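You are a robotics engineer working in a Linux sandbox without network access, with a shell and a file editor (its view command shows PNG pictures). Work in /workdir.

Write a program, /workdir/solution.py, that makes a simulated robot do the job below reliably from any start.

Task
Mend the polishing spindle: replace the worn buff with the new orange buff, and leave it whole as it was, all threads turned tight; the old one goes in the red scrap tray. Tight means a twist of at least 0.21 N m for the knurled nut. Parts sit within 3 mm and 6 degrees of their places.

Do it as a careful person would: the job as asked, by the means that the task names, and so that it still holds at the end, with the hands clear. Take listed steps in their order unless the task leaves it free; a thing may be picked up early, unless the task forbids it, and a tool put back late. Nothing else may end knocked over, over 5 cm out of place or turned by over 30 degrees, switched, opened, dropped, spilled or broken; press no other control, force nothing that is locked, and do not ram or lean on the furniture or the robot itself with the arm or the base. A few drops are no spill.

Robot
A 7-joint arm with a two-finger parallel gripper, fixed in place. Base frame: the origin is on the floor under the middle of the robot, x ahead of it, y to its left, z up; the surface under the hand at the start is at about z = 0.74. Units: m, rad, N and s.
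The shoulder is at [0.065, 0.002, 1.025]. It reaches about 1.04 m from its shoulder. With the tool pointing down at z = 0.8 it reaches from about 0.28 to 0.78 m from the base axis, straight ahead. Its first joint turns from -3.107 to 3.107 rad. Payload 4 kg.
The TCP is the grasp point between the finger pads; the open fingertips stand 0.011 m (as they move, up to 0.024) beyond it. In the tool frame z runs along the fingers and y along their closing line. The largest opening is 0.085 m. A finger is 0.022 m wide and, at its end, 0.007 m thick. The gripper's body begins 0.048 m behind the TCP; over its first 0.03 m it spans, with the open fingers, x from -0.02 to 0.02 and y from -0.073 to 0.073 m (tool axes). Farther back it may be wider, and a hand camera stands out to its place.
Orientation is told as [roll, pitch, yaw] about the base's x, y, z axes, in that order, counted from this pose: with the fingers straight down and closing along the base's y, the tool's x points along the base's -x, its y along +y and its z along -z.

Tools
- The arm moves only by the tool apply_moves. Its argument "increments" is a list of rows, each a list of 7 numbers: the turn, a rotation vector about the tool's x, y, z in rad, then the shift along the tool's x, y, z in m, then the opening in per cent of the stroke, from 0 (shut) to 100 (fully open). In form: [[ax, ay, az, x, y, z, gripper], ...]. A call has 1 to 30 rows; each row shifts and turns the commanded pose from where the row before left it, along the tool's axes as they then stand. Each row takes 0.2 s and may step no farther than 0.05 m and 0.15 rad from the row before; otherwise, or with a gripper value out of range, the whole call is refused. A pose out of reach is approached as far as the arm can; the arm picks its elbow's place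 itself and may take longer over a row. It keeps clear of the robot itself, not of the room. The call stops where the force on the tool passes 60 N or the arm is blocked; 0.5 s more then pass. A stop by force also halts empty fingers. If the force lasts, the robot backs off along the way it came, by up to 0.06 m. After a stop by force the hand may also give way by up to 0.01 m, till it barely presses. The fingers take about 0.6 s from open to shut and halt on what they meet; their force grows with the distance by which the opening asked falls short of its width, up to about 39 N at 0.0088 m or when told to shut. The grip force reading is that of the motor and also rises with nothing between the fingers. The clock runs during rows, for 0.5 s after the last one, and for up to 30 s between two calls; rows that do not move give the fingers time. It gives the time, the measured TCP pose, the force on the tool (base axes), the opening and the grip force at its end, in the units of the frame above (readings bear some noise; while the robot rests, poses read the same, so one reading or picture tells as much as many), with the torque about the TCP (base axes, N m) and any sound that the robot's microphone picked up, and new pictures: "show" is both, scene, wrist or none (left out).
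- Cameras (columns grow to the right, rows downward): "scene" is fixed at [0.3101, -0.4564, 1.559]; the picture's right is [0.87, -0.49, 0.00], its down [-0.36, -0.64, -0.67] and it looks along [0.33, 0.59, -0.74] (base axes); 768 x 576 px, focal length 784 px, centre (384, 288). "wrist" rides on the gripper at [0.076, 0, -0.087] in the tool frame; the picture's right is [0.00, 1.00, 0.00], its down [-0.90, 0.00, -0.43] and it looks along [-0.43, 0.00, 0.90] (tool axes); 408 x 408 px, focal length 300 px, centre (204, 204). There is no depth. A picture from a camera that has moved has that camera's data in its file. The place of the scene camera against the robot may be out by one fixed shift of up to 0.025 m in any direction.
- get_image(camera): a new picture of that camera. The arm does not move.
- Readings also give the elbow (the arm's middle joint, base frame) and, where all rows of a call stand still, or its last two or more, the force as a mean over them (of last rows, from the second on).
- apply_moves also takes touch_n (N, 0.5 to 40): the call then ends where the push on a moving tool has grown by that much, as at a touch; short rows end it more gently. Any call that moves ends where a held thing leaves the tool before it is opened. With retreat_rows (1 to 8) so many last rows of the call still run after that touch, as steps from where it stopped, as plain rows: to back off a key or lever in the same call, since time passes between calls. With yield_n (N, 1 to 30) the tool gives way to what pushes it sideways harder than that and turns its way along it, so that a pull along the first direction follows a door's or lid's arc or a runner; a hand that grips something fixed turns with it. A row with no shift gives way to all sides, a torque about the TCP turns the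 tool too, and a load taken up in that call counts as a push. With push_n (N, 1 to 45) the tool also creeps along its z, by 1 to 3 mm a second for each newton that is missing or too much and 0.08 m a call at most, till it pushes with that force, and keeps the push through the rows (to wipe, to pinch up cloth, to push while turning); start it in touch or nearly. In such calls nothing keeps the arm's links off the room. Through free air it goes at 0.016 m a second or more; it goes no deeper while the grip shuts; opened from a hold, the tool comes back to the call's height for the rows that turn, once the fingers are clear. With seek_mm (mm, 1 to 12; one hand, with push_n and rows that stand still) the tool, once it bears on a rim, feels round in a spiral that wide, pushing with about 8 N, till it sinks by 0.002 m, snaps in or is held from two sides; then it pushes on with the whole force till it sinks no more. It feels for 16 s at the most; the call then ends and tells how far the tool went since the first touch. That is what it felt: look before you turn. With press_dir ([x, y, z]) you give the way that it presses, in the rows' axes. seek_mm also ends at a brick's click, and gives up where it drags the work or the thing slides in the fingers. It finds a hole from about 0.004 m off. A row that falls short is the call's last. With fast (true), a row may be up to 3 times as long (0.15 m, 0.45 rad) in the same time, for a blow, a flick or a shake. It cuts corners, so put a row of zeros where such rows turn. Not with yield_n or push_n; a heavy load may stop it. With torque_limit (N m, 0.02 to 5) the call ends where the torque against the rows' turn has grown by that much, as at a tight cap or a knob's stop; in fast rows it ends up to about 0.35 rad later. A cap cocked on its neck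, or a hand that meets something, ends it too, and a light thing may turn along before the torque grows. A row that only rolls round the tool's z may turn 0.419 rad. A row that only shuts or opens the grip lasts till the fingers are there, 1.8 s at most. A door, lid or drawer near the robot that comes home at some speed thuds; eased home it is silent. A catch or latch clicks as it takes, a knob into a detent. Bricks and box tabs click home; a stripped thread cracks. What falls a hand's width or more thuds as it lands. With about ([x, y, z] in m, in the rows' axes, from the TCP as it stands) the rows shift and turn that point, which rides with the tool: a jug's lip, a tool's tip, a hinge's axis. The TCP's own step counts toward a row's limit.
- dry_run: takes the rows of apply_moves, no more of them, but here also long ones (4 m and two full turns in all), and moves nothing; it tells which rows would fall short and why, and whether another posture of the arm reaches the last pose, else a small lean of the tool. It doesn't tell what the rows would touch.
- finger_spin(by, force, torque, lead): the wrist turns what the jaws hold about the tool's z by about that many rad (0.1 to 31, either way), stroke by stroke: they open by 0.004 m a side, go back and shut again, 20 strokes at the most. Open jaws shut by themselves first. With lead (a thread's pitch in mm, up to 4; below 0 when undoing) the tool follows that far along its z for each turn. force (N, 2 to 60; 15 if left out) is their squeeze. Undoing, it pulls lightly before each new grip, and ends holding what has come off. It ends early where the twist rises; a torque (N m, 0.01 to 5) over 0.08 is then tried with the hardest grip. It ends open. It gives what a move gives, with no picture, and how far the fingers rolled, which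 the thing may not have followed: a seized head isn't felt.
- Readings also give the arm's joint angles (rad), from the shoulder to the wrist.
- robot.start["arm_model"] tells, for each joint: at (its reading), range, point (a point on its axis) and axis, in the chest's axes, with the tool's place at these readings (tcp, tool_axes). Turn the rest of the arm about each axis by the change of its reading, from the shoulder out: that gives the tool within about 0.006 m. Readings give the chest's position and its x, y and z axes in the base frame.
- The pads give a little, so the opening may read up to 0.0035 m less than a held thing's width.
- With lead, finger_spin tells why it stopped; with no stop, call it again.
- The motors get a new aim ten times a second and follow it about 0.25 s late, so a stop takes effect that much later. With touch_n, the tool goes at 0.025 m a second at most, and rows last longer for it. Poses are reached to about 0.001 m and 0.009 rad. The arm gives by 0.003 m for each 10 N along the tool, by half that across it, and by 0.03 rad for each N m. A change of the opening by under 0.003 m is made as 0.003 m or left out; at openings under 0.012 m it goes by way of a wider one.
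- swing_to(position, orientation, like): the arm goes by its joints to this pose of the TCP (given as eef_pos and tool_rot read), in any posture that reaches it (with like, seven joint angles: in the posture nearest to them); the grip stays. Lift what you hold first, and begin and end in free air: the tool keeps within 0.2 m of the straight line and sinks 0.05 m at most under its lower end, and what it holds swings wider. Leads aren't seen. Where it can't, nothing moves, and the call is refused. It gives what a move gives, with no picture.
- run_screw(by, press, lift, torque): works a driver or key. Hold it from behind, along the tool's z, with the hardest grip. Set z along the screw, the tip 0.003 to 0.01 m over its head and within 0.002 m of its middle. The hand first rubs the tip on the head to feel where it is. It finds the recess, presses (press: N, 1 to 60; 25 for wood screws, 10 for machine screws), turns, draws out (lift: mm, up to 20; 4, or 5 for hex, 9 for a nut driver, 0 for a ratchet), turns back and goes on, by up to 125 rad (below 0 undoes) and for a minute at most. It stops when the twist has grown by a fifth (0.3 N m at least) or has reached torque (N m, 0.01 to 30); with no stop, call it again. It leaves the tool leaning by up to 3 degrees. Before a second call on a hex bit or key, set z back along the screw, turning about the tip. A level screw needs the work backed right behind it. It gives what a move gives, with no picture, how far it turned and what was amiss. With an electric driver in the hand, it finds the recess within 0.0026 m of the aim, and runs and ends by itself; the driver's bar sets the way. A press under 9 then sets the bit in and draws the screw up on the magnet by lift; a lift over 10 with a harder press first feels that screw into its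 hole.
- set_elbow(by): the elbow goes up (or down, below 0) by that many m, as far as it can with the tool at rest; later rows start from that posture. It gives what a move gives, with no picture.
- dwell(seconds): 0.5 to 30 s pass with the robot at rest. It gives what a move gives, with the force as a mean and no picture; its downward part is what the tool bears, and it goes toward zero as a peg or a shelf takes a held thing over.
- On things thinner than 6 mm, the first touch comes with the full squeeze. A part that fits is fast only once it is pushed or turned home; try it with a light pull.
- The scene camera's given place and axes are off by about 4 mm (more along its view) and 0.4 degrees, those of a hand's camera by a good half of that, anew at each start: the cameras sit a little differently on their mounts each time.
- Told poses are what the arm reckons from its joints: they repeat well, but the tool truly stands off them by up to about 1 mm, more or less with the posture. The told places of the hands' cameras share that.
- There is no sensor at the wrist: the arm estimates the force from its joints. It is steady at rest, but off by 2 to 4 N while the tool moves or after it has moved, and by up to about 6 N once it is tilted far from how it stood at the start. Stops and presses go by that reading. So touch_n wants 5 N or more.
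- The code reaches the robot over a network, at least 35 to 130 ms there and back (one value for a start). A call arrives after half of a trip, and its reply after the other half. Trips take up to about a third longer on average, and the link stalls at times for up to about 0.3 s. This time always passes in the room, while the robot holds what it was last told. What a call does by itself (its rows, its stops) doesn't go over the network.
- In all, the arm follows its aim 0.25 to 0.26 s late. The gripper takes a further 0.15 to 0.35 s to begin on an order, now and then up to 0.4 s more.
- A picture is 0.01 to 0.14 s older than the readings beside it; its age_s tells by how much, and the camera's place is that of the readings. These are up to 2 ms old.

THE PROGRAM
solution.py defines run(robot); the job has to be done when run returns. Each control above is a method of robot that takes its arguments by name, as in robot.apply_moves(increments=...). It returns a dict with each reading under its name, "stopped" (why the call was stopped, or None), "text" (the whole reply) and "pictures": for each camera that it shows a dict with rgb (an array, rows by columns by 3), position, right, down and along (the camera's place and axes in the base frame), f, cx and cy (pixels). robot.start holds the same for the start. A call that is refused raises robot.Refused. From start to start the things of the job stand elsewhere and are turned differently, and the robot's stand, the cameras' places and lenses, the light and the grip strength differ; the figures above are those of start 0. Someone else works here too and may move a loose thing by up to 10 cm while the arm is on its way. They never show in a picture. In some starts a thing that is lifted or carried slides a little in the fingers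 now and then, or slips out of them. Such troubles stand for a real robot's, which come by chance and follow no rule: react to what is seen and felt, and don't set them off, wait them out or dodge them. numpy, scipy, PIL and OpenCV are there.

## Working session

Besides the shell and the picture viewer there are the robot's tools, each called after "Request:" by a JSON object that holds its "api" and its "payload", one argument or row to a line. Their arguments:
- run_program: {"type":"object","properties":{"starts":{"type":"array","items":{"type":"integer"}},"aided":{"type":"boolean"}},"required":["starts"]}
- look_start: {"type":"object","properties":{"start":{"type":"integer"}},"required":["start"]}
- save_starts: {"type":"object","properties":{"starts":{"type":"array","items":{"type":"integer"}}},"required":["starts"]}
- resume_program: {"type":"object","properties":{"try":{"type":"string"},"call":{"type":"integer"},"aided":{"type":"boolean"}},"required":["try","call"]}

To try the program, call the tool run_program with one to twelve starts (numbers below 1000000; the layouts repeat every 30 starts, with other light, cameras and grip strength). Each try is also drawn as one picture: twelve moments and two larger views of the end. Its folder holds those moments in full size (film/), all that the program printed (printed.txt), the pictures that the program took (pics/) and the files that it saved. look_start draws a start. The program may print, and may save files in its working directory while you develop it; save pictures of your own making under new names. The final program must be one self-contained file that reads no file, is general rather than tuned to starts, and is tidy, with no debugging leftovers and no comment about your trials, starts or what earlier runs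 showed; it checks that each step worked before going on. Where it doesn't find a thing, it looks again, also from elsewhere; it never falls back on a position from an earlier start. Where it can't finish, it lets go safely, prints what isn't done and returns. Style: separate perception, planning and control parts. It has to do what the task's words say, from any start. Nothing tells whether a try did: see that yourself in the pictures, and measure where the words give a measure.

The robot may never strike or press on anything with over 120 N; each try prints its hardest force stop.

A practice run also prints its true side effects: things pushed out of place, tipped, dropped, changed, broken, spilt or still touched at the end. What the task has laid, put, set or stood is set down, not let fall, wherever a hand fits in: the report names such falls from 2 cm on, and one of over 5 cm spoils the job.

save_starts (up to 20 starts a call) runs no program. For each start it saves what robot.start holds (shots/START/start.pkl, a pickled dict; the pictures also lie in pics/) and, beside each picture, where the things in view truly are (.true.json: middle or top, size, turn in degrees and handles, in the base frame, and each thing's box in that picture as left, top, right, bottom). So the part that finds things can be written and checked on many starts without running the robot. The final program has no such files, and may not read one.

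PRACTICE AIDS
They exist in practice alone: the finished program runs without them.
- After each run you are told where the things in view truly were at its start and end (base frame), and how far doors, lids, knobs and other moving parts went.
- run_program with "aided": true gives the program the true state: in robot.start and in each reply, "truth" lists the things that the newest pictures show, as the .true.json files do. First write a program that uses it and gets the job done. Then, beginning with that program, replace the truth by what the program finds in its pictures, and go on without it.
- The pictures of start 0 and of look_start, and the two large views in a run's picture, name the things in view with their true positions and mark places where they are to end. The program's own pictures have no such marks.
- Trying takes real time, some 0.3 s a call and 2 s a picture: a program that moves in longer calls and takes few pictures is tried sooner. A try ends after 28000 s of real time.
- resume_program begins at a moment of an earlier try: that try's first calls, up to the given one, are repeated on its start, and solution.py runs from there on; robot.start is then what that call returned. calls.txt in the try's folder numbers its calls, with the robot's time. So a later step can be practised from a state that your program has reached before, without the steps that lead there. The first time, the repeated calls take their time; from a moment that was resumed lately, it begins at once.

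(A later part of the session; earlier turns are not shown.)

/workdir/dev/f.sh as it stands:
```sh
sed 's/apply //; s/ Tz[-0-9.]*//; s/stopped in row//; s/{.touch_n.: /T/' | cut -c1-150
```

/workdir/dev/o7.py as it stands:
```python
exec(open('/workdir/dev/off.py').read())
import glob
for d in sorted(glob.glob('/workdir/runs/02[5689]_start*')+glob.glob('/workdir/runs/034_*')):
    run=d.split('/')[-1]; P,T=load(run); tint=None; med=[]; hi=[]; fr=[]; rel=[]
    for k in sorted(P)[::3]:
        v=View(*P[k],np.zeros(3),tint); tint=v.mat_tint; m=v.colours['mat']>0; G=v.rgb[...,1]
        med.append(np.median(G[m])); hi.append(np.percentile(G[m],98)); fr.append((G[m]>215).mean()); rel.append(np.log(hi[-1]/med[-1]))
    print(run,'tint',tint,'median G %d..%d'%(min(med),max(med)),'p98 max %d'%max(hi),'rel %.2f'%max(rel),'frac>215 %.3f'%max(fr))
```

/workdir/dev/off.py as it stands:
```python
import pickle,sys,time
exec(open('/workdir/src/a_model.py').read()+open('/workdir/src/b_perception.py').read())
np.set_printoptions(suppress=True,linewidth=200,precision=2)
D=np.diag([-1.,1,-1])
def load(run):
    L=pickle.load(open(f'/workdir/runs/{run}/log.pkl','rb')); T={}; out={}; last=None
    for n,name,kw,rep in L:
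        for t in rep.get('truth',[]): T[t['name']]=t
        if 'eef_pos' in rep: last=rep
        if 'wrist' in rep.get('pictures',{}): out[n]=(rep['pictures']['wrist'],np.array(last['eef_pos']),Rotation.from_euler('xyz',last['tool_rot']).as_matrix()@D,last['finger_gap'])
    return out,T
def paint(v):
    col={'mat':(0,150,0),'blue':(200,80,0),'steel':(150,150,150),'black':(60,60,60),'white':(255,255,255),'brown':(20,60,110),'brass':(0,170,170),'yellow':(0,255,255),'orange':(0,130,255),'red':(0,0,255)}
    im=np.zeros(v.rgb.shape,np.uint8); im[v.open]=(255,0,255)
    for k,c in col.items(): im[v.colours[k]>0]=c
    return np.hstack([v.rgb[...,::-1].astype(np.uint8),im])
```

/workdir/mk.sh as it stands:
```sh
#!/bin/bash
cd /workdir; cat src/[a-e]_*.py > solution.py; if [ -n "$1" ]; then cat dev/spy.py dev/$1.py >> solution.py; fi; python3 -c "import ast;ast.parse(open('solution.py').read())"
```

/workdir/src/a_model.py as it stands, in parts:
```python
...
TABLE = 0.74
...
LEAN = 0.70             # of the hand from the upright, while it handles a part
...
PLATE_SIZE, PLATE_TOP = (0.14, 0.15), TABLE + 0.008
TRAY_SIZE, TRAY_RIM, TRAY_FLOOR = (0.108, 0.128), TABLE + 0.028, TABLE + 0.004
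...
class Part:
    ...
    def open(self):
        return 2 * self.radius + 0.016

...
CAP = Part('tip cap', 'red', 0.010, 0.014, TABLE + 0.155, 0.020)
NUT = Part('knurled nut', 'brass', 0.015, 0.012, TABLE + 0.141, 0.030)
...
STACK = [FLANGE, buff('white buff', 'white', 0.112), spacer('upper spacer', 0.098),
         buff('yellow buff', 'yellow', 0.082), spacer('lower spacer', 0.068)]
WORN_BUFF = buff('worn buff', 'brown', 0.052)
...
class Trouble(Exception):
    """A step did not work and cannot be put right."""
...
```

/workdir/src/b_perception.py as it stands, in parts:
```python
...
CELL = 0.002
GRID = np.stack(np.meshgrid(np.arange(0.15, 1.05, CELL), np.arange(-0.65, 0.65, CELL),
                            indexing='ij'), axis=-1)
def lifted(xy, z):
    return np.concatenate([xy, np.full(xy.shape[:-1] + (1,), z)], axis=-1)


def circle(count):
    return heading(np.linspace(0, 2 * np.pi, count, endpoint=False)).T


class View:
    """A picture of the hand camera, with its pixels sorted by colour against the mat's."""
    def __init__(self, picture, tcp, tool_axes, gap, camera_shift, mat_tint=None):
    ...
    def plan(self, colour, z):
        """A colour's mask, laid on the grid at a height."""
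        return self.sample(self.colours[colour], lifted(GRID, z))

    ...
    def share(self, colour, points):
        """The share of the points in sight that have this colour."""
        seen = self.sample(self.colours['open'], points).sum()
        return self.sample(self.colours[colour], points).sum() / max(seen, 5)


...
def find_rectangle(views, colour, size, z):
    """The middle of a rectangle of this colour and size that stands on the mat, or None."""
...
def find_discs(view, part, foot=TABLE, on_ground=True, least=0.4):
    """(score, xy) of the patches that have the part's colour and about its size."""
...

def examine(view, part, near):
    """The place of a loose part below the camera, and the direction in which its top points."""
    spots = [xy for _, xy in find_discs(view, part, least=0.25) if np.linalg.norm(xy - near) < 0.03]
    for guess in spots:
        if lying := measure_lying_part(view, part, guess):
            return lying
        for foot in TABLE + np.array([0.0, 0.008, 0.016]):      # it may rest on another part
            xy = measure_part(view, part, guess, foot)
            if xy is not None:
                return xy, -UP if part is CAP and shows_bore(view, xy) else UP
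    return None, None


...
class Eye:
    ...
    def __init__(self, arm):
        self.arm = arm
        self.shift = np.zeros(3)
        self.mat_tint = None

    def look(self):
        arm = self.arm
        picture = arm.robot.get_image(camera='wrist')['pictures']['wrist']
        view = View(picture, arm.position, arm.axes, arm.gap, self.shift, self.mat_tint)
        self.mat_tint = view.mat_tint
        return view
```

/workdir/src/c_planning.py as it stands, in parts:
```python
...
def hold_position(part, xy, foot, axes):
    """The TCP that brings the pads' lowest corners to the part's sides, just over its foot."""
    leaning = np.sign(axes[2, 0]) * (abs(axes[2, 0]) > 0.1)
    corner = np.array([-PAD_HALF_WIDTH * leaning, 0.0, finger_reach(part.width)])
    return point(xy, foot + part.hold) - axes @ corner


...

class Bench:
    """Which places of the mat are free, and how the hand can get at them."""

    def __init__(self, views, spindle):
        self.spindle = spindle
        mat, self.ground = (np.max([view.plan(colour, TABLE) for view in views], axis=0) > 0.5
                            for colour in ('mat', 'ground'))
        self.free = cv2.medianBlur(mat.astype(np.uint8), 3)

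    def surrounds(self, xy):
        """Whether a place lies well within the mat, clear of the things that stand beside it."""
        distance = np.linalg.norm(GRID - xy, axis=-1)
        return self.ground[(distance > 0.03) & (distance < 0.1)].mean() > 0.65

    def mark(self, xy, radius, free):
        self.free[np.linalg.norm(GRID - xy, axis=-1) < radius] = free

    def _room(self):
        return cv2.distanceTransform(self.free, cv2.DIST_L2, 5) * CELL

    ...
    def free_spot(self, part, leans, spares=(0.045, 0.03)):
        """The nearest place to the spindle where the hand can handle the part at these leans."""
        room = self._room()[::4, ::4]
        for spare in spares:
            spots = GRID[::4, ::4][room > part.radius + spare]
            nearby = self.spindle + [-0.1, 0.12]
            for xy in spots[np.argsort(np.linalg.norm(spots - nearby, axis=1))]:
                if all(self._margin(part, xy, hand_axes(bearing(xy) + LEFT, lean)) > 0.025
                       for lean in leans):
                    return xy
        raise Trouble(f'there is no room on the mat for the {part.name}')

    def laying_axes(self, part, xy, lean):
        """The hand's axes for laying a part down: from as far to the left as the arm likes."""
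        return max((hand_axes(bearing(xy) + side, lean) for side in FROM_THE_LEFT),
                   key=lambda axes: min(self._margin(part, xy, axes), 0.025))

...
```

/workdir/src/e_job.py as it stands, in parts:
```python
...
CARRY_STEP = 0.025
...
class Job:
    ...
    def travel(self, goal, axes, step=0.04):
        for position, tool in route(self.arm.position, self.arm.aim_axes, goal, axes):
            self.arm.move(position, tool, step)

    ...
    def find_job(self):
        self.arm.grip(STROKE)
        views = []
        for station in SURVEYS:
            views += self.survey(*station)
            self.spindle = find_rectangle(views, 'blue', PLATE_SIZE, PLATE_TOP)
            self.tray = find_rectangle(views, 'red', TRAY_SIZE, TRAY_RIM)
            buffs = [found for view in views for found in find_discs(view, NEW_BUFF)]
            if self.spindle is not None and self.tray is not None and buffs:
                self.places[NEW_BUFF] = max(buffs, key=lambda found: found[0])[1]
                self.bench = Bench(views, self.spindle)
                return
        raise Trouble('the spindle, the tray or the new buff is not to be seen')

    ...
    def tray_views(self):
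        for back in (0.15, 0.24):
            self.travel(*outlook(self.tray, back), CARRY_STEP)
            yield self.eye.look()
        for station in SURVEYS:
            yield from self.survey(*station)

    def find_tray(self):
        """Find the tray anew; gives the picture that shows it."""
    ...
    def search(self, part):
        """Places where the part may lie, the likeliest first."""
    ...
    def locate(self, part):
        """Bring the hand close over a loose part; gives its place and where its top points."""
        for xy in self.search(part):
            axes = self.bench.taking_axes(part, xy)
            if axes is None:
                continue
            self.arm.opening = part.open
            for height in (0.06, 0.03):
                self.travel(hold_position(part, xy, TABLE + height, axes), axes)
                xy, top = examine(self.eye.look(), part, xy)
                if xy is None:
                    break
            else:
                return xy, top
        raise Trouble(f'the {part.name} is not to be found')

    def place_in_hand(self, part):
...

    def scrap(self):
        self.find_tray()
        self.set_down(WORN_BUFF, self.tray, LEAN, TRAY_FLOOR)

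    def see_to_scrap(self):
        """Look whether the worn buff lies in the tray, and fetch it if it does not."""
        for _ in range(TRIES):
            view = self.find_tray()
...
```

```bash
cd /workdir; grep -n "p\[0\.4[01]" -A4 runs/043_start14/trace.txt | sh dev/f.sh | head -40; grep -n "swing\|locate" runs/043_start14/trace.txt | cut -c1-60 | head -30;  grep -n "swing\|locate" runs/043_start7/trace.txt | tail -14| cut -c1-60
```

```text
149:#102 t156 swing n0  p[0.4198, 0.0006, 1.1006] F[0.1, 0.3, -0.8] g85.1/0.0 red ti[0.416, 0.151, 0.75] t90
150-#104 t158 swing n0  p[0.3864, -0.1641, 1.1002] F[-1.7, -0.1, -1.3] g85.1/0.2 red ti[0.416, 0.151, 0.75] t90
151->> take_posture
152-#106 t162 swing n0  p[0.5999, -0.0004, 1.0801] F[-0.5, -0.3, -1.3] g85.1/0.1 red ti[0.416, 0.151, 0.75] t90
153-#107 t166 n12  p[0.652, -0.0099, 0.9636] F[0.6, 1.7, 1.1] g36.6/0.0 red ti[0.416, 0.151, 0.75] t90
4:#3 t10 swing n0  p[0.4605, 0.1948, 1.1607] F[-0.1, 1.5, -0
5:#5 t13 swing n0  p[0.5003, -0.0002, 1.1598] F[0.0, 1.4, -0
6:#7 t16 swing n0  p[0.4599, -0.1951, 1.1601] F[-0.2, 1.5, 0
8:#9 t18 swing n0  p[0.6002, 0.0006, 1.0795] F[-0.7, -0.6, -
55:>> locate tip cap
57:#44 t71 swing n0  p[0.4601, 0.1948, 1.1608] F[-1.0, 1.7, 
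58:#46 t73 swing n0  p[0.4999, -0.0002, 1.16] F[0.2, 0.3, -0
59:#48 t76 swing n0  p[0.4606, -0.195, 1.1602] F[0.7, 1.2, 0
61:#50 t79 swing n0  p[0.6003, 0.0005, 1.0801] F[0.0, 1.0, -
90:#67 t105 swing n0  p[0.5523, 0.2339, 1.0802] F[-0.4, 0.6,
91:#69 t107 swing n0  p[0.6, 0.0004, 1.0805] F[-1.2, 0.8, -1
92:#71 t112 swing n0  p[0.5524, -0.234, 1.0803] F[1.4, -0.2,
94:#73 t114 swing n0  p[0.6003, -0.0, 1.0804] F[-1.2, -0.1, 
148:#100 t153 swing n0  p[0.3864, 0.1645, 1.1005] F[1.1, 2.1
149:#102 t156 swing n0  p[0.4198, 0.0006, 1.1006] F[0.1, 0.3
150:#104 t158 swing n0  p[0.3864, -0.1641, 1.1002] F[-1.7, -
152:#106 t162 swing n0  p[0.5999, -0.0004, 1.0801] F[-0.5, -
312:<< locate (array([0.4457, 0.2869]), array([0., 0., 1.]))
398:>> locate worn buff
400:#309 t509 swing n0  p[0.4602, 0.1947, 1.1605] F[1.8, -1.
401:#311 t511 swing n0  p[0.4995, -0.0006, 1.1599] F[0.7, -2
402:#313 t514 swing n0  p[0.4607, -0.1949, 1.1597] F[0.6, -2
404:#315 t516 swing n0  p[0.6005, 0.0003, 1.0795] F[0.9, -1.
408:#320 t530 swing n0  p[0.5524, 0.2342, 1.0805] F[1.6, -1.
409:#322 t532 swing n0  p[0.6003, -0.0008, 1.0804] F[0.3, -2
410:#324 t536 swing n0  p[0.5525, -0.2334, 1.0799] F[0.5, -1
412:#326 t538 swing n0  p[0.6007, 0.0002, 1.0795] F[1.5, -1.
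420:#331 t549 swing n0  p[0.3866, 0.1637, 1.1003] F[1.2, -1.
421:#333 t551 swing n0  p[0.42, -0.0007, 1.1] F[0.0, -1.0, 1
422:#335 t553 swing n0  p[0.3868, -0.1639, 1.1003] F[1.3, -1
424:#337 t556 swing n0  p[0.6007, 0.0004, 1.08] F[-0.6, -1.2
```

```bash
cd /workdir; cat > dev/moved.py <<'EOF'
import pickle,glob,numpy as np
for d in sorted(glob.glob('runs/0[23]*_start*')):
    try: L=pickle.load(open(d+'/log.pkl','rb'))
    except Exception: continue
    first={}; out=[]
    for n,name,kw,rep in L:
        for t in rep.get('truth') or []:
            if t['name'] in ('scrap tray','new orange buff') and 'centre' in t:
                c=np.array(t['centre']); f=first.setdefault(t['name'],c)
                if f is not None and np.linalg.norm(c-f)>0.015:
                    if c[2]<0.758 and abs(c[2]-f[2])<0.002: out.append((t['name'],n,round(rep.get('t',0)),f[:2],c[:2]))
                    first[t['name']]=None
    if out: print(d,out)
EOF
python3 dev/moved.py
```

```text
runs/029_start22 [('new orange buff', 247, 439, array([ 0.607, -0.166]), array([ 0.631, -0.151]))]
```

```bash
cd /workdir; cat > dev/o5.py <<'EOF'
exec(open('/workdir/dev/off.py').read()+open('/workdir/src/c_planning.py').read())
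ims=[]
for run,part,ks,sp,true in (('043_start14',CAP,((45,47,49),(68,70,72),(101,103,105)),(.645,.06),(.416,.151)),('043_start7',WORN_BUFF,((310,312,314),(321,323,325),(332,334,336)),(.595,.01),(.54,.363))):
    P,T=load(run); tint=View(*P[min(P)],np.zeros(3)).mat_tint
    for kk in ks:
        vs=[View(*P[k],np.zeros(3),tint) for k in kk]; b=Bench(vs,np.array(sp))
        print(run,kk,'surrounds true',b.surrounds(np.array(true)))
        for v in vs: print('  ',[(round(s,2),tuple((xy*1e3).round().astype(int).tolist()),bool(b.surrounds(xy))) for s,xy in find_discs(v,part,least=0.25)])
    ims.append(paint(View(*P[ks[0][0]],np.zeros(3),tint)))
cv2.imwrite('dev/v.png',np.vstack(ims))
EOF
python3 dev/o5.py
```

```text
043_start14 (45, 47, 49) surrounds true False
   [(0.95, (416, 152), False), (0.44, (762, 340), True), (0.43, (762, 226), True), (0.42, (662, 228), True), (0.38, (664, 338), True)]
   [(0.91, (416, 152), False), (0.45, (664, 226), True), (0.43, (762, 346), True), (0.38, (664, 344), True), (0.37, (762, 234), True)]
   [(0.65, (654, 18), True)]
043_start14 (68, 70, 72) surrounds true False
   [(0.93, (416, 150), False), (0.46, (760, 340), True), (0.45, (760, 224), True), (0.42, (666, 340), True), (0.41, (664, 224), True)]
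   [(0.97, (418, 152), False), (0.42, (664, 224), True), (0.36, (754, 226), True), (0.33, (760, 304), True), (0.33, (650, 10), True)]
   []
043_start14 (101, 103, 105) surrounds true False
   [(0.99, (418, 152), False), (0.4, (656, -4), True)]
   [(0.98, (418, 152), False), (0.53, (656, 10), True), (0.45, (664, 224), False), (0.27, (662, 244), False), (0.25, (666, 278), False)]
   [(0.76, (658, 18), True)]
043_start7 (310, 312, 314) surrounds true False
   [(0.65, (542, 362), False), (0.27, (332, 294), False)]
   [(0.38, (542, 356), True)]
   []
043_start7 (321, 323, 325) surrounds true False
   [(0.66, (542, 364), False), (0.36, (334, 314), False), (0.28, (640, 264), True)]
   []
   []
043_start7 (332, 334, 336) surrounds true False
   [(0.66, (540, 362), False)]
   []
   []
```

View /workdir/dev/v.png

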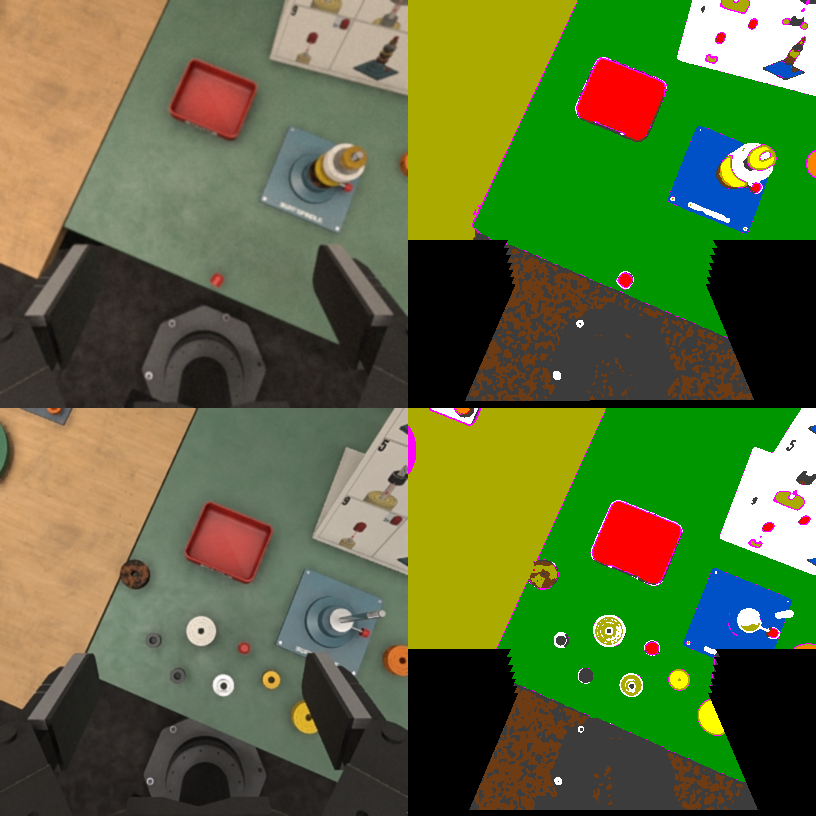

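```bash
cd /workdir; cat > dev/nat.py <<'EOF'
import re,glob,sys
seen=set()
for d in sorted(glob.glob('/workdir/runs/0[23][0-9]_start*')):
    try: L=open(d+'/trace.txt').read().split('\n')
    except Exception: continue
    step=None
    for i,l in enumerate(L):
        m=re.match(r'>> (take_off|put_on) (.*)',l)
        if m: step=m[1]+' '+m[2]
        if 'thud' in l and not any('DROPPED' in x for x in L[i:i+3]):
            prev=[x for x in L[max(0,i-6):i] if x.startswith('#')][-1:]
            p=lambda x:re.search(r'p(\[.*?\])',x)[1]
            sub=[x for x in L[:i] if x.startswith('>>')][-1]
            nxt=[x for x in L[i:i+6] if x.startswith('#')][-1]
            print(d.split('/')[-1],step,'|',sub[3:22],'|',p(prev[0]) if prev else '',p(l),'->',nxt[nxt.rfind('['):])
EOF
python3 dev/nat.py; sed -n 153,165p runs/043_start14/trace.txt | sh dev/f.sh
```

```text
026_start8 take_off lower spacer | set_down lower spac | [0.5441, -0.0826, 0.9667] [0.3525, 0.1696, 0.9642] -> [0.431, 0.159, 0.747] t0
026_start8 put_on steel flange | thread_on steel fla | [0.3941, -0.0106, 0.9638] [0.4904, -0.0572, 0.9637] -> [0.344, -0.051, 0.746] t0
028_start14 take_off steel flange | set_down steel flan | [0.5441, 0.2595, 0.9639] [0.5455, 0.2586, 0.8536] -> [0.554, 0.251, 0.746] t0
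028_start14 take_off upper spacer | set_down upper spac | [0.4797, 0.3064, 0.9634] [0.4803, 0.306, 0.8499] -> [0.5, -1.3, -0.1] Tz0.17 g41.4/0.1 
028_start17 take_off yellow buff | set_down yellow buf | [0.6429, 0.0631, 0.9641] [0.5628, 0.3451, 0.9636] -> [0.519, 0.356, 0.748] t0
029_start12 put_on upper spacer | thread_on upper spa | [0.5777, 0.2108, 0.964] [0.6096, 0.1437, 0.9636] -> [0.606, 0.164, 0.753] t90
029_start17 put_on upper spacer | thread_on upper spa | [0.4731, 0.2022, 0.7979] [0.4732, 0.2025, 0.9163] -> [0.485, 0.208, 0.747] t0
029_start22 put_on yellow buff | thread_on yellow bu | [0.4981, 0.2902, 0.7954] [0.4978, 0.2895, 0.9494] -> [0.505, 0.288, 0.748] t0
032_start19 None | let_go steel flange | [0.5614, -0.2364, 0.9632] [0.5611, -0.2394, 0.9641] -> [0.473, -0.376, 0.759] t96
034_start28 take_off white buff | set_down white buff | [0.5927, 0.1142, 0.9649] [0.4533, 0.2288, 0.964] -> [0.466, 0.246, 0.758] t24
#107 t166 n12  p[0.652, -0.0099, 0.9636] F[0.6, 1.7, 1.1] g36.6/0.0 red ti[0.416, 0.151, 0.75] t90
#108 t167 n4  p[0.6522, -0.0102, 0.8276] F[0.1, 1.7, 0.5] g36.6/0.1 red ti[0.416, 0.151, 0.75] t90
   fit r10.0 z0.754 at [0.6462 0.0076] moved [ 2.2 -4.4] r9.51 s0.42
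#110 t168 n1  p[0.6454, 0.003, 0.7988] F[1.3, 1.9, 1.1] g36.6/0.0 red ti[0.416, 0.151, 0.75] t90
   fit r10.0 z0.754 at [0.6463 0.0103] moved [0.3 2.3] r9.15 s0.30
   fit r10.0 z0.754 at [0.6463 0.0103] moved [0.3 2.3] r9.15 s0.30
   fit r10.0 z0.762 at [0.6469 0.0109] moved [0.9 2.9] r9.46 s0.37
   fit r10.0 z0.770 at [0.6481 0.0086] moved [2.1 0.6] r10.39 s0.37
>> clear_hands
#112 t170 n1  p[0.6452, 0.0024, 0.7978] F[1.5, 1.9, 0.6] g85.1/0.1 red ti[0.416, 0.151, 0.75] t90
#113 t172 n6  p[0.6449, 0.0017, 1.0125] F[1.0, 2.3, 0.2] g85.1/0.1 red ti[0.416, 0.151, 0.75] t90
```

```bash
cd /workdir; python3 - <<'EOF'
def sub(path, old, new):
    s = open(path).read(); assert s.count(old) == 1, (path, old, s.count(old)); open(path, 'w').write(s.replace(old, new))
B='src/b_perception.py'; E='src/e_job.py'; C='src/c_planning.py'
sub(C, '''        self.free = cv2.medianBlur(mat.astype(np.uint8), 3)

    def surrounds(self, xy):
        """Whether a place lies well within the mat, clear of the things that stand beside it."""
        distance = np.linalg.norm(GRID - xy, axis=-1)
        return self.ground[(distance > 0.03) & (distance < 0.1)].mean() > 0.65
''', '''        self.free = cv2.medianBlur(mat.astype(np.uint8), 3)
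        outlines = cv2.findContours(self.free, cv2.RETR_EXTERNAL, cv2.CHAIN_APPROX_SIMPLE)[0]
        hull = cv2.convexHull(max(outlines, key=cv2.contourArea))
        self.extent = cv2.fillConvexPoly(np.zeros_like(self.free), hull, 1) > 0

    def surrounds(self, xy):
        """Whether a place lies on the mat or at its edge, clear of larger things."""
        distance = np.linalg.norm(GRID - xy, axis=-1)
        return (self.extent[distance < 0.025].any()
                and self.ground[self.extent & (distance < 0.1)].mean() > 0.6)
''')
sub(B, '''def examine(view, part, near):''', '''def shows_tray(view, xy):
    """Whether the tray is right below the held part: red close around it, and none farther out."""
    near, far = (view.share('red', lifted(xy + radius * circle(40), TRAY_RIM))
                 for radius in (0.044, 0.09))
    return near > 0.85 and far < 0.05


def examine(view, part, near):''')
sub(E, '''    def scrap(self):
        self.find_tray()
''', '''    def scrap(self):
        """Lay the held worn buff in the tray, which is found anew if it has been moved."""
        axes = self.bench.laying_axes(WORN_BUFF, self.tray, LEAN)
        self.travel(hold_position(WORN_BUFF, self.tray, TRAY_RIM + 0.02, axes), axes, CARRY_STEP)
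        if not shows_tray(self.eye.look(), self.tray):
            self.find_tray()
''')
sub(E, "for back in (0.15, 0.24):", "for back in (0.17, 0.24):")
sub(E, '''                if xy is None:
                    break
            else:
                return xy, top
        raise Trouble(f'the {part.name} is not to be found')
''', '''                if xy is None or (part is CAP and self.red_anyway(xy)):
                    break
            else:
                return xy, top
        raise Trouble(f'the {part.name} is not to be found')

    def red_anyway(self, xy):
        """Whether the spindle's red knob or a corner of the tray could pass for the cap here."""
        return np.linalg.norm(xy - self.spindle) < 0.058 or np.linalg.norm(xy - self.tray) < 0.08
''')
EOF
python3 dev/o5.py | head -8
cat > dev/o6.py <<'EOF'
exec(open('/workdir/dev/off.py').read()+open('/workdir/src/c_planning.py').read())
import glob
ims=[]
for d in sorted(glob.glob('runs/034_start*')+glob.glob('runs/029_start*')+glob.glob('runs/028_start*'))[:18]:
    run=d.split('/')[-1]; P,T=load(run); ks=sorted(P)[:3]; tint=View(*P[ks[0]],np.zeros(3)).mat_tint
    vs=[View(*P[k],np.zeros(3),tint) for k in ks]; sp=find_rectangle(vs,'blue',PLATE_SIZE,PLATE_TOP); b=Bench(vs,sp)
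    im=np.dstack([b.extent*120,b.ground*200,b.free*120]).astype(np.uint8)
    for part in [CAP,NUT,*STACK[:4],WORN_BUFF]:
        for v in vs:
            for s,xy in find_discs(v,part,least=0.25):
                c=((xy-GRID[0,0])/CELL).astype(int); cv2.circle(im,(int(c[1]),int(c[0])),7,(0,0,255) if b.surrounds(xy) else (255,255,255),2)
    ims.append(cv2.resize(im[::-1,::-1],None,fx=.5,fy=.5,interpolation=cv2.INTER_AREA))
cv2.imwrite('dev/v.png',np.vstack([np.hstack(ims[i:i+4]) for i in range(0,16,4)]))
EOF
python3 dev/o6.py
```

```text
043_start14 (45, 47, 49) surrounds true True
   [(0.95, (416, 152), True), (0.44, (762, 340), True), (0.43, (762, 226), True), (0.42, (662, 228), True), (0.38, (664, 338), True)]
   [(0.91, (416, 152), True), (0.45, (664, 226), True), (0.43, (762, 346), True), (0.38, (664, 344), True), (0.37, (762, 234), True)]
   [(0.65, (654, 18), True)]
043_start14 (68, 70, 72) surrounds true True
   [(0.93, (416, 150), True), (0.46, (760, 340), True), (0.45, (760, 224), True), (0.42, (666, 340), True), (0.41, (664, 224), True)]
   [(0.97, (418, 152), True), (0.42, (664, 224), True), (0.36, (754, 226), True), (0.33, (760, 304), True), (0.33, (650, 10), True)]
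   []
```

View /workdir/dev/v.png

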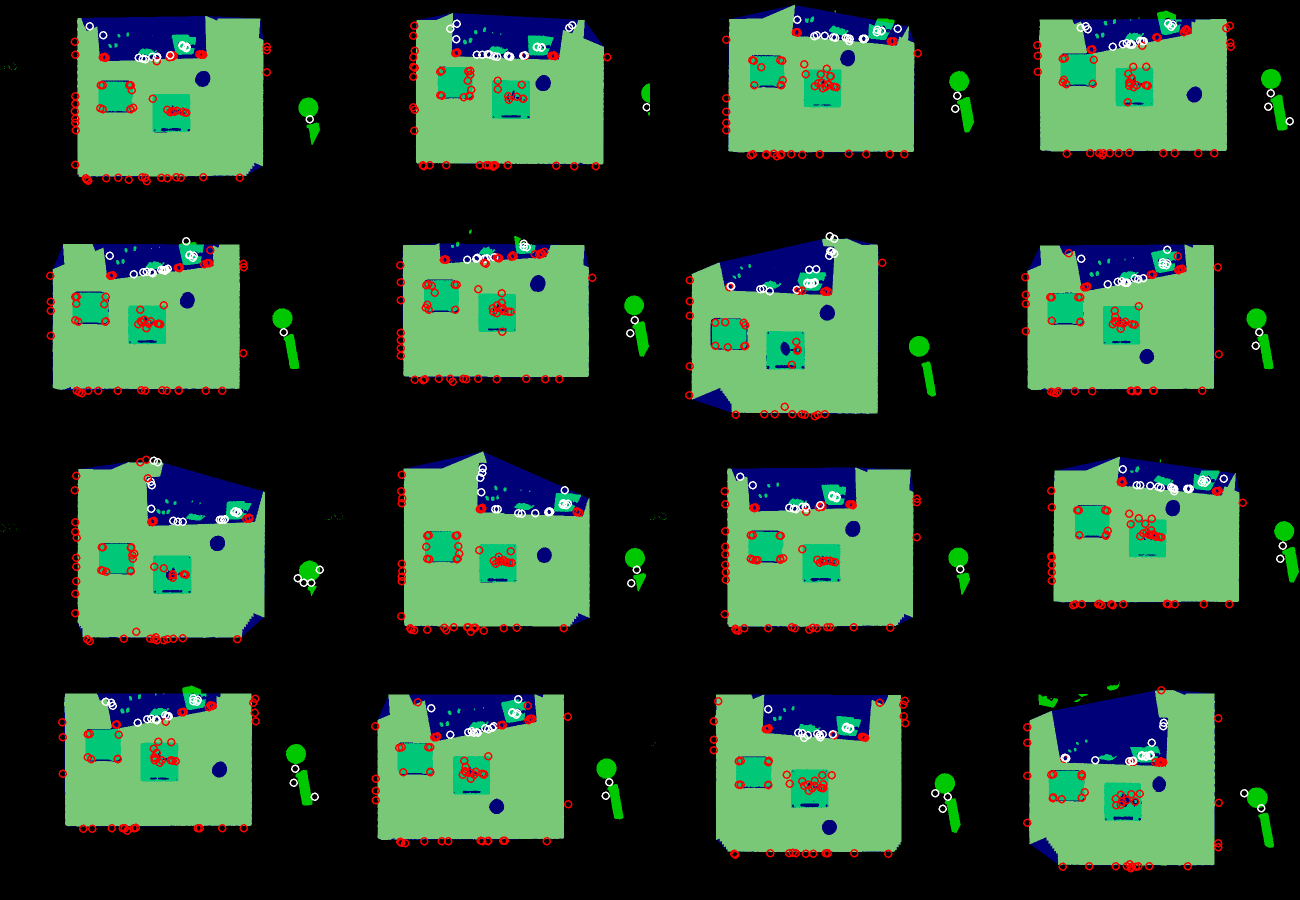

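```bash
cd /workdir; cat > dev/o6.py <<'EOF'
exec(open('/workdir/dev/off.py').read()+open('/workdir/src/c_planning.py').read())
import glob,collections
tn={'tip cap':'red tip cap','knurled nut':'knurled nut','steel flange':'steel flange','white buff':'white buff','upper spacer':'black spacer','yellow buff':'yellow buff','worn buff':'worn buff'}
F=collections.defaultdict(list); TR=collections.defaultdict(list)
for d in sorted(glob.glob('runs/034_start*')+glob.glob('runs/029_start*')+glob.glob('runs/028_start*')+glob.glob('runs/04[23]_start*')):
    run=d.split('/')[-1]; P,T=load(run); k0=sorted(P)[:3]; tint=View(*P[k0[0]],np.zeros(3)).mat_tint
    L=pickle.load(open(d+'/log.pkl','rb')); byn={n:(name,rep) for n,name,kw,rep in L}
    ks=[k for k in sorted(P) if byn.get(k-1,('',))[0]=='swing_to']
    sp=None
    for i in range(0,len(ks)-2,3):
        vs=[View(*P[k],np.zeros(3),tint) for k in ks[i:i+3]]
        if sp is None: sp=find_rectangle(vs,'blue',PLATE_SIZE,PLATE_TOP); tray=find_rectangle(vs,'red',TRAY_SIZE,TRAY_RIM)
        b=Bench(vs,sp)
        truth=[t for k in ks[i:i+3] for t in byn[k][1].get('truth',[]) if 'centre' in t and t['centre'][2]<0.77 and t.get('size',[1])[0]<0.06]
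        for part in [CAP,NUT,*STACK[:4],WORN_BUFF]:
            c=[x for v in vs for x in find_discs(v,part,least=0.25)]
            for p in {tuple(t['centre'][:2]) for t in truth if t['name']==tn[part.name] and np.linalg.norm(np.array(t['centre'][:2])-tray)>0.06}:
                TR[part.name].append(round(max([s for s,xy in c if np.linalg.norm(xy-p)<0.015],default=0),2))
            f=[s for s,xy in c if b.surrounds(xy) and np.linalg.norm(xy-sp)>0.1 and np.linalg.norm(xy-tray)>0.095 and all(np.linalg.norm(xy-t['centre'][:2])>0.035 for t in truth)]
            F[part.name].append(round(max(f,default=0),2))
for k in F: print(k,'false',sorted(F[k])[-8:],'true',sorted(TR[k])[:8],len(TR[k]))
EOF
python3 dev/o6.py
```

```text
tip cap false [0.54, 0.55, 0.55, 0.55, 0.56, 0.58, 0.59, 0.59] true [0, 0, 0, 0, 0, 0, 0, 0] 99
knurled nut false [0.55, 0.55, 0.55, 0.55, 0.55, 0.55, 0.56, 0.56] true [0.52, 0.68, 0.71, 0.71, 0.71, 0.72, 0.76, 0.77] 83
steel flange false [0.57, 0.57, 0.57, 0.57, 0.57, 0.57, 0.57, 0.65] true [0, 0.82, 0.86, 1.0, 1.0, 1.0, 1.0, 1.0] 67
white buff false [0.6, 0.6, 0.62, 0.63, 0.78, 0.78, 0.78, 0.78] true [0.82, 0.82, 0.82, 0.93, 0.93, 0.94, 0.94, 0.94] 64
upper spacer false [0.47, 0.48, 0.52, 0.64, 1.0, 1.0, 1.0, 1.0] true [0.41, 0.41, 0.41, 0.41, 0.42, 0.45, 0.48, 0.5] 74
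yellow buff false [0, 0, 0, 0, 0, 0, 0.28, 0.28] true [0.6, 0.6, 0.66, 0.69, 0.7, 0.7, 0.7, 0.71] 42
worn buff false [0.33, 0.33, 0.33, 0.34, 0.34, 0.36, 0.36, 0.39] true [0.51, 0.58, 0.6, 0.65, 0.66, 0.66, 0.68, 0.75] 11
```

```bash
cd /workdir; python3 - <<'EOF'
s=open('dev/o6.py').read()
s=s.replace("TR[part.name].append(round(max([s for s,xy in c if np.linalg.norm(xy-p)<0.015],default=0),2))",
"sc=round(max([s for s,xy in c if np.linalg.norm(xy-p)<0.015],default=0),2); TR[part.name].append(round(float(sh(b,np.array(p))),2)); sc==0 and Z.append((run,ks[i],part.name,p))")
s=s.replace("f=[s for s,xy in c if b.surrounds(xy)","f=[round(float(sh(b,xy)),2) for s,xy in c if s>0.35 and b.surrounds(xy)")
s=s.replace("F=collections","Z=[]\ndef sh(b,xy):\n    d=np.linalg.norm(GRID-xy,axis=-1); return b.ground[b.extent&(d>0.03)&(d<0.1)].mean()\nF=collections")
s=s.replace("sorted(F[k])[-8:]","sorted(F[k])[::-1][:40:3]")+"print(len(Z),Z[:12])\n"
open('dev/o7.py','w').write(s)
EOF
python3 dev/o7.py
```

```text
tip cap false [1.0, 0.98, 0.96, 0.93, 0, 0, 0, 0, 0, 0, 0, 0, 0, 0] true [0.64, 0.71, 0.71, 0.74, 0.74, 0.74, 0.74, 0.76] 99
knurled nut false [1.0, 1.0, 1.0, 0.99, 0.99, 0.99, 0.99, 0.99, 0.99, 0.99, 0.99, 0.98, 0.98, 0.98] true [0.66, 0.75, 0.75, 0.75, 0.75, 0.76, 0.76, 0.79] 83
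steel flange false [1.0, 0.99, 0.99, 0.99, 0.99, 0.99, 0.99, 0.99, 0.99, 0.98, 0.98, 0.98, 0.98, 0.98] true [0.37, 0.62, 0.8, 0.83, 0.85, 0.85, 0.87, 0.88] 67
white buff false [1.0, 1.0, 0.99, 0.99, 0.99, 0.99, 0.99, 0.99, 0.99, 0.99, 0.99, 0.99, 0.98, 0.98] true [0.83, 0.83, 0.83, 0.83, 0.85, 0.85, 0.85, 0.85] 64
upper spacer false [1.0, 0.99, 0.99, 0.99, 0.99, 0.99, 0.99, 0.99, 0.99, 0.99, 0.99, 0.99, 0.99, 0.98] true [0.73, 0.75, 0.76, 0.76, 0.76, 0.78, 0.81, 0.81] 74
yellow buff false [0, 0, 0, 0, 0, 0, 0, 0, 0, 0, 0, 0, 0, 0] true [0.56, 0.72, 0.78, 0.8, 0.8, 0.8, 0.81, 0.82] 42
worn buff false [0.98, 0, 0, 0, 0, 0, 0, 0, 0, 0, 0, 0, 0, 0] true [0.88, 0.88, 0.92, 0.93, 0.93, 0.93, 0.94, 0.94] 11
20 [('034_start28', 189, 'tip cap', (0.494, 0.237)), ('034_start28', 441, 'tip cap', (0.494, 0.237)), ('034_start28', 507, 'tip cap', (0.494, 0.237)), ('042_start27', 440, 'steel flange', (0.39, 0.079)), ('042_start9', 45, 'tip cap', (-1.967, 0.413)), ('042_start9', 142, 'tip cap', (-1.967, 0.413)), ('042_start9', 311, 'tip cap', (-1.967, 0.413)), ('042_start9', 413, 'tip cap', (-1.967, 0.413)), ('042_start9', 463, 'tip cap', (-1.967, 0.413)), ('042_start9', 527, 'tip cap', (-1.967, 0.413)), ('042_start9', 594, 'tip cap', (-1.967, 0.413)), ('042_start9', 662, 'tip cap', (-1.967, 0.413))]/workdir/dev/o7.py:6: RuntimeWarning: Mean of empty slice.
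  d=np.linalg.norm(GRID-xy,axis=-1); return b.ground[b.extent&(d>0.03)&(d<0.1)].mean()
numpy/_core/_methods.py:144: RuntimeWarning: invalid value encountered in scalar divide
  ret = ret.dtype.type(ret / rcount)
```

```bash
cd /workdir; cat > dev/o8.py <<'EOF'
exec(open('/workdir/dev/off.py').read()+open('/workdir/src/c_planning.py').read())
import glob
def sh(b,xy):
    d=np.linalg.norm(GRID-xy,axis=-1); return b.ground[b.extent&(d>0.03)&(d<0.1)].mean()
for d in sorted(glob.glob('runs/034_start*'))[:3]:
    run=d.split('/')[-1]; P,T=load(run); ks=sorted(P)[:3]; tint=View(*P[ks[0]],np.zeros(3)).mat_tint
    vs=[View(*P[k],np.zeros(3),tint) for k in ks]; sp=find_rectangle(vs,'blue',PLATE_SIZE,PLATE_TOP); b=Bench(vs,sp); print(run,sp)
    for part in [NUT,*STACK[:3]]:
        print('  ',part.name,[(round(s,2),tuple(((xy-sp)*1e3).round().astype(int).tolist()),round(float(sh(b,xy)),2)) for v in vs for s,xy in find_discs(v,part,least=0.35) if b.surrounds(xy) and np.linalg.norm(xy-sp)>0.1])
EOF
python3 dev/o8.py
```

```text
034_start12 [ 0.69 -0.04]
   knurled nut [(0.42, (192, 385), 0.97), (0.53, (-168, 383), 1.0), (0.44, (-134, 383), 1.0), (0.4, (-104, 383), 1.0), (0.39, (-74, 383), 1.0)]
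   steel flange [(0.52, (224, 103), 0.7), (0.51, (228, 107), 0.69), (0.48, (188, -277), 0.78), (0.55, (192, -285), 0.78)]
   white buff [(0.5, (224, 99), 0.68), (0.59, (188, -279), 0.78), (0.49, (232, 101), 0.67), (0.78, (190, -273), 0.77), (0.37, (146, -381), 0.9)]
   upper spacer [(0.4, (-260, 193), 0.98), (0.4, (-262, -109), 0.98)]
034_start21 [ 0.55 -0.04]
   knurled nut [(0.42, (338, 385), 0.99), (0.4, (-152, 383), 0.98), (0.55, (-14, 379), 0.99), (0.4, (16, 379), 1.0), (0.37, (46, 379), 1.0), (0.36, (404, 379), 0.95)]
   steel flange [(0.53, (236, 143), 0.69), (0.42, (-262, 29), 0.98), (0.36, (-266, 335), 0.96), (0.49, (244, -245), 0.8), (0.49, (238, 145), 0.69), (0.49, (244, -251), 0.8), (0.42, (306, -385), 0.86)]
   white buff [(0.49, (238, 139), 0.67), (0.57, (248, -245), 0.79), (0.46, (238, 137), 0.67), (0.58, (246, -241), 0.78), (0.39, (292, -385), 0.91)]
   upper spacer [(0.46, (-258, 15), 0.98), (0.43, (-222, -69), 0.98), (0.38, (-258, 337), 0.97), (0.35, (-248, -9), 0.98), (0.35, (-256, 231), 0.99), (0.36, (-254, 87), 0.99), (0.45, (-258, 49), 0.98), (0.37, (-258, -265), 0.84)]
034_start25 [0.65 0.01]
   knurled nut [(0.42, (219, 388), 0.97)]
   steel flange [(0.5, (219, 256), 0.63), (0.4, (-269, 326), 0.95), (0.38, (211, -36), 0.65), (0.5, (211, -140), 0.82), (0.49, (301, -380), 0.95), (0.45, (217, 264), 0.65), (0.53, (211, -134), 0.82), (0.47, (211, -12), 0.68), (0.42, (229, -382), 0.98), (0.41, (-269, -338), 0.98)]
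   white buff [(0.38, (209, 26), 0.64), (0.35, (209, -26), 0.67), (0.58, (213, -130), 0.82), (0.39, (211, -14), 0.68), (0.54, (211, -126), 0.82), (0.46, (213, 2), 0.67), (0.38, (215, -382), 0.98)]
   upper spacer [(0.4, (-265, 330), 0.95), (0.43, (-265, -342), 0.98)]
```

```bash
cd /workdir; python3 - <<'EOF'
def sub(path, old, new):
    s = open(path).read(); assert s.count(old) == 1, (path, old, s.count(old)); open(path, 'w').write(s.replace(old, new))
B='src/b_perception.py'; E='src/e_job.py'; C='src/c_planning.py'
s=open(C).read(); a=s.index('    def __init__(self, views, spindle):'); b=s.index('    def _room(self):')
s=s[:a]+'''    def __init__(self, views, spindle, tray):
        self.spindle = spindle
        mat, seen = (np.max([view.plan(colour, TABLE) for view in views], axis=0) > 0.5
                     for colour in ('mat', 'open'))
        self.free = cv2.medianBlur(mat.astype(np.uint8), 3)
        outlines = cv2.findContours(self.free, cv2.RETR_EXTERNAL, cv2.CHAIN_APPROX_SIMPLE)[0]
        hull = cv2.convexHull(max(outlines, key=cv2.contourArea))
        self.extent = seen & (cv2.fillConvexPoly(np.zeros_like(self.free), hull, 1) > 0)
        self.known = mat | cells_near(spindle, 0.1) | cells_near(tray, 0.085)

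    def surrounds(self, xy):
        """Whether a place lies on the mat or at its edge, clear of large unknown things."""
        around = self.extent & cells_near(xy, 0.1) & ~cells_near(xy, 0.03)
        return self.extent[cells_near(xy, 0.025)].any() and self.known[around].mean() > 0.76

    def mark(self, xy, radius, free):
        self.free[cells_near(xy, radius)] = free

'''+s[b:]
s=s.replace('''class Bench:
''','''def cells_near(xy, radius):
    return np.linalg.norm(GRID - xy, axis=-1) < radius


class Bench:
''')
open(C,'w').write(s)
s=open(E).read(); s=s.replace('Bench(views, self.spindle)','Bench(views, self.spindle, self.tray)'); open(E,'w').write(s)
s=open('dev/o7.py').read().replace("b.ground[","b.known[").replace("Bench(vs,sp)","Bench(vs,sp,tray)").replace("and b.surrounds(xy)","and b.extent[cells_near(xy,0.025)].any() and cells_near(xy,0.1)[b.extent].sum()>5500").replace("[:40:3]","[:30:2]"); open('dev/o7.py','w').write(s)
EOF
python3 dev/o7.py 2>/dev/null | head -7
```

```text
tip cap false [1.0, 0.99, 0.99, 0.97, 0.94, 0.92, 0, 0, 0, 0, 0, 0, 0, 0, 0] true [0.74, 0.74, 0.77, 0.78, 0.78, 0.78, 0.8, 0.81] 99
knurled nut false [0.98, 0.69, 0, 0, 0, 0, 0, 0, 0, 0, 0, 0, 0, 0, 0] true [0.75, 0.75, 0.75, 0.75, 0.75, 0.77, 0.79, 0.81] 83
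steel flange false [0.98, 0.91, 0.83, 0.71, 0.71, 0.7, 0.7, 0.7, 0.69, 0.69, 0.69, 0.69, 0.69, 0.69, 0.69] true [0.75, 0.83, 0.83, 0.85, 0.85, 0.86, 0.87, 0.87] 67
white buff false [0.9, 0.78, 0.73, 0.71, 0.71, 0.7, 0.7, 0.7, 0.7, 0.69, 0.69, 0.68, 0.68, 0.68, 0.67] true [0.81, 0.82, 0.82, 0.82, 0.84, 0.84, 0.85, 0.87] 64
upper spacer false [1.0, 0.99, 0.98, 0.98, 0.97, 0.96, 0.94, 0.92, 0.91, 0.42, 0.38, 0.38, 0.37, 0.37, 0.37] true [0.77, 0.79, 0.79, 0.79, 0.79, 0.8, 0.82, 0.82] 74
yellow buff false [0, 0, 0, 0, 0, 0, 0, 0, 0, 0, 0, 0, 0, 0, 0] true [0.79, 0.8, 0.8, 0.8, 0.82, 0.82, 0.84, 0.89] 42
worn buff false [0, 0, 0, 0, 0, 0, 0, 0, 0, 0, 0, 0, 0, 0, 0] true [0.89, 0.89, 0.93, 0.94, 0.95, 0.95, 0.95, 0.98] 11
```

```bash
cd /workdir; python3 - <<'EOF'
def sub(path, old, new):
    s = open(path).read(); assert s.count(old) == 1, (path, old, s.count(old)); open(path, 'w').write(s.replace(old, new))
C='src/c_planning.py'
s=open(C).read(); a=s.index('    def __init__(self, views, spindle, tray):'); b=s.index('    def mark(self')
s=s[:a]+'''    def __init__(self, views, spindle, tray):
        self.spindle = spindle
        mat = np.max([view.plan('mat', TABLE) for view in views], axis=0) > 0.5
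        self.free = cv2.medianBlur(mat.astype(np.uint8), 3)
        outlines = cv2.findContours(self.free, cv2.RETR_EXTERNAL, cv2.CHAIN_APPROX_SIMPLE)[0]
        hull = cv2.convexHull(max(outlines, key=cv2.contourArea))
        self.extent = cv2.fillConvexPoly(np.zeros_like(self.free), hull, 1) > 0
        other = self.extent & ~mat & ~cells_near(spindle, 0.1) & ~cells_near(tray, 0.085)
        self.bulky = distance_to_edge(other) > 0.036

    def surrounds(self, xy):
        """Whether a place lies on the mat or at its edge, clear of bulky things."""
        return self.extent[cells_near(xy, 0.025)].any() and not self.bulky[cells_near(xy, 0.08)].any()

'''+s[b:]
s=s.replace('''    def _room(self):
        return cv2.distanceTransform(self.free, cv2.DIST_L2, 5) * CELL

''','').replace('self._room()','distance_to_edge(self.free)')
s=s.replace('''class Bench:
''','''def distance_to_edge(mask):
    return cv2.distanceTransform(mask.astype(np.uint8), cv2.DIST_L2, 5) * CELL


class Bench:
''')
open(C,'w').write(s)
EOF
cat > dev/o7.py <<'EOF'
exec(open('/workdir/dev/off.py').read()+open('/workdir/src/c_planning.py').read())
import glob,collections
tn={'tip cap':'red tip cap','knurled nut':'knurled nut','steel flange':'steel flange','white buff':'white buff','upper spacer':'black spacer','yellow buff':'yellow buff','worn buff':'worn buff'}
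ims=[]; bad=[]; tot=0
for d in sorted(glob.glob('runs/034_start*')+glob.glob('runs/029_start*')+glob.glob('runs/04[23]_start*')):
    run=d.split('/')[-1]; P,T=load(run); k0=sorted(P)[:3]; tint=View(*P[k0[0]],np.zeros(3)).mat_tint
    L=pickle.load(open(d+'/log.pkl','rb')); byn={n:(name,rep) for n,name,kw,rep in L}
    ks=[k for k in sorted(P) if byn.get(k-1,('',))[0]=='swing_to']
    sp=None
    for i in range(0,len(ks)-2,3):
        vs=[View(*P[k],np.zeros(3),tint) for k in ks[i:i+3]]
        if sp is None: sp=find_rectangle(vs,'blue',PLATE_SIZE,PLATE_TOP); tray=find_rectangle(vs,'red',TRAY_SIZE,TRAY_RIM)
        b=Bench(vs,sp,tray)
        truth={(t['name'],tuple(t['centre'][:2])) for k in ks[i:i+3] for t in byn[k][1].get('truth',[]) if 'centre' in t and 0.7<t['centre'][2]<0.77 and t.get('size',[1])[0]<0.06 and (t['name'] in tn.values() or 'buff' in t['name'])}
        for n,p in truth:
            tot+=1
            if not b.surrounds(np.array(p)): bad.append((run,ks[i],n,p))
    im=np.dstack([b.extent*120,b.bulky*200,b.free*120]).astype(np.uint8)
    for part in [CAP,NUT,*STACK[:4],WORN_BUFF]:
        for v in vs:
            for s,xy in find_discs(v,part,least=0.33):
                c=((xy-GRID[0,0])/CELL).astype(int); cv2.circle(im,(int(c[1]),int(c[0])),7,(0,0,255) if b.surrounds(xy) else (255,255,255),2)
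    ims.append(cv2.resize(im[::-1,::-1],None,fx=.4,fy=.4,interpolation=cv2.INTER_AREA))
print(tot,bad)
cv2.imwrite('dev/v.png',np.vstack([np.hstack(ims[i:i+5]) for i in range(0,20,5)]))
EOF
python3 dev/o7.py
```

```text
559 [('042_start27', 440, 'steel flange', (0.39, 0.079)), ('043_start2', 996, 'worn buff', (0.757, 0.181)), ('043_start7', 321, 'yellow buff', (0.428, -0.01))]
```

View /workdir/dev/v.png

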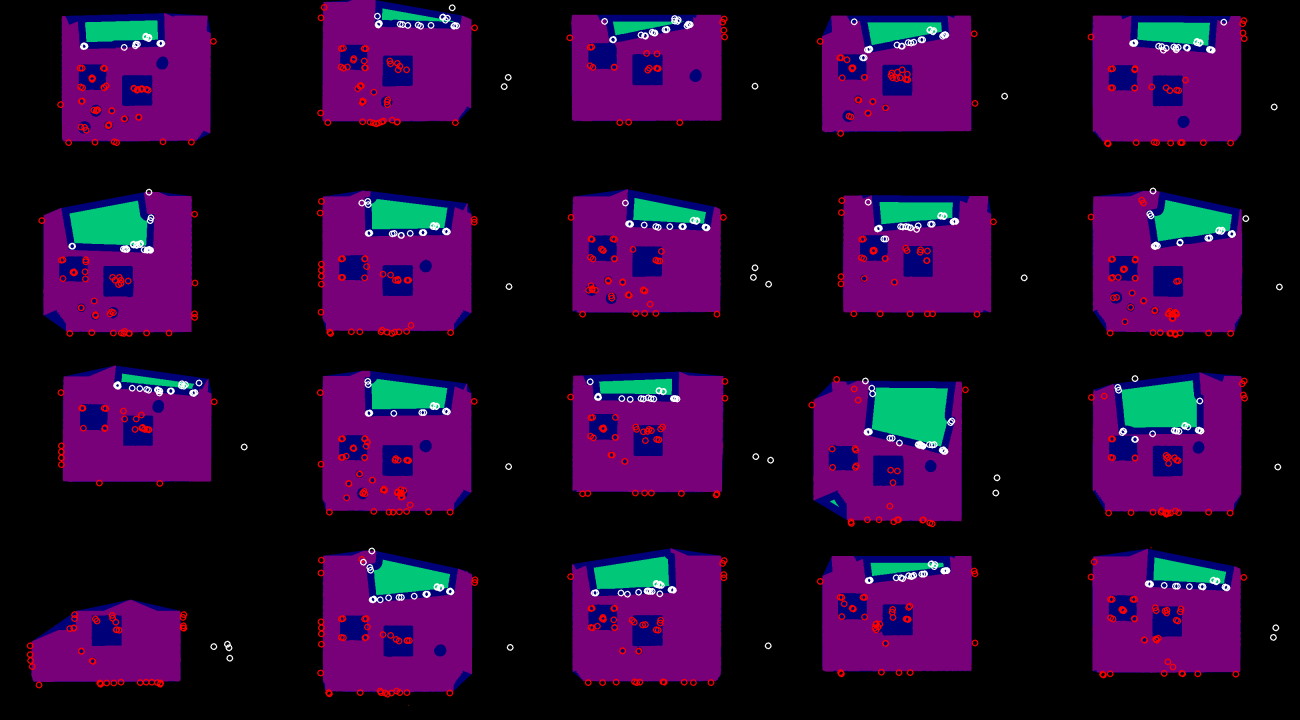

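```bash
cd /workdir; ./mk.sh t8
```

```text
(no output)
```

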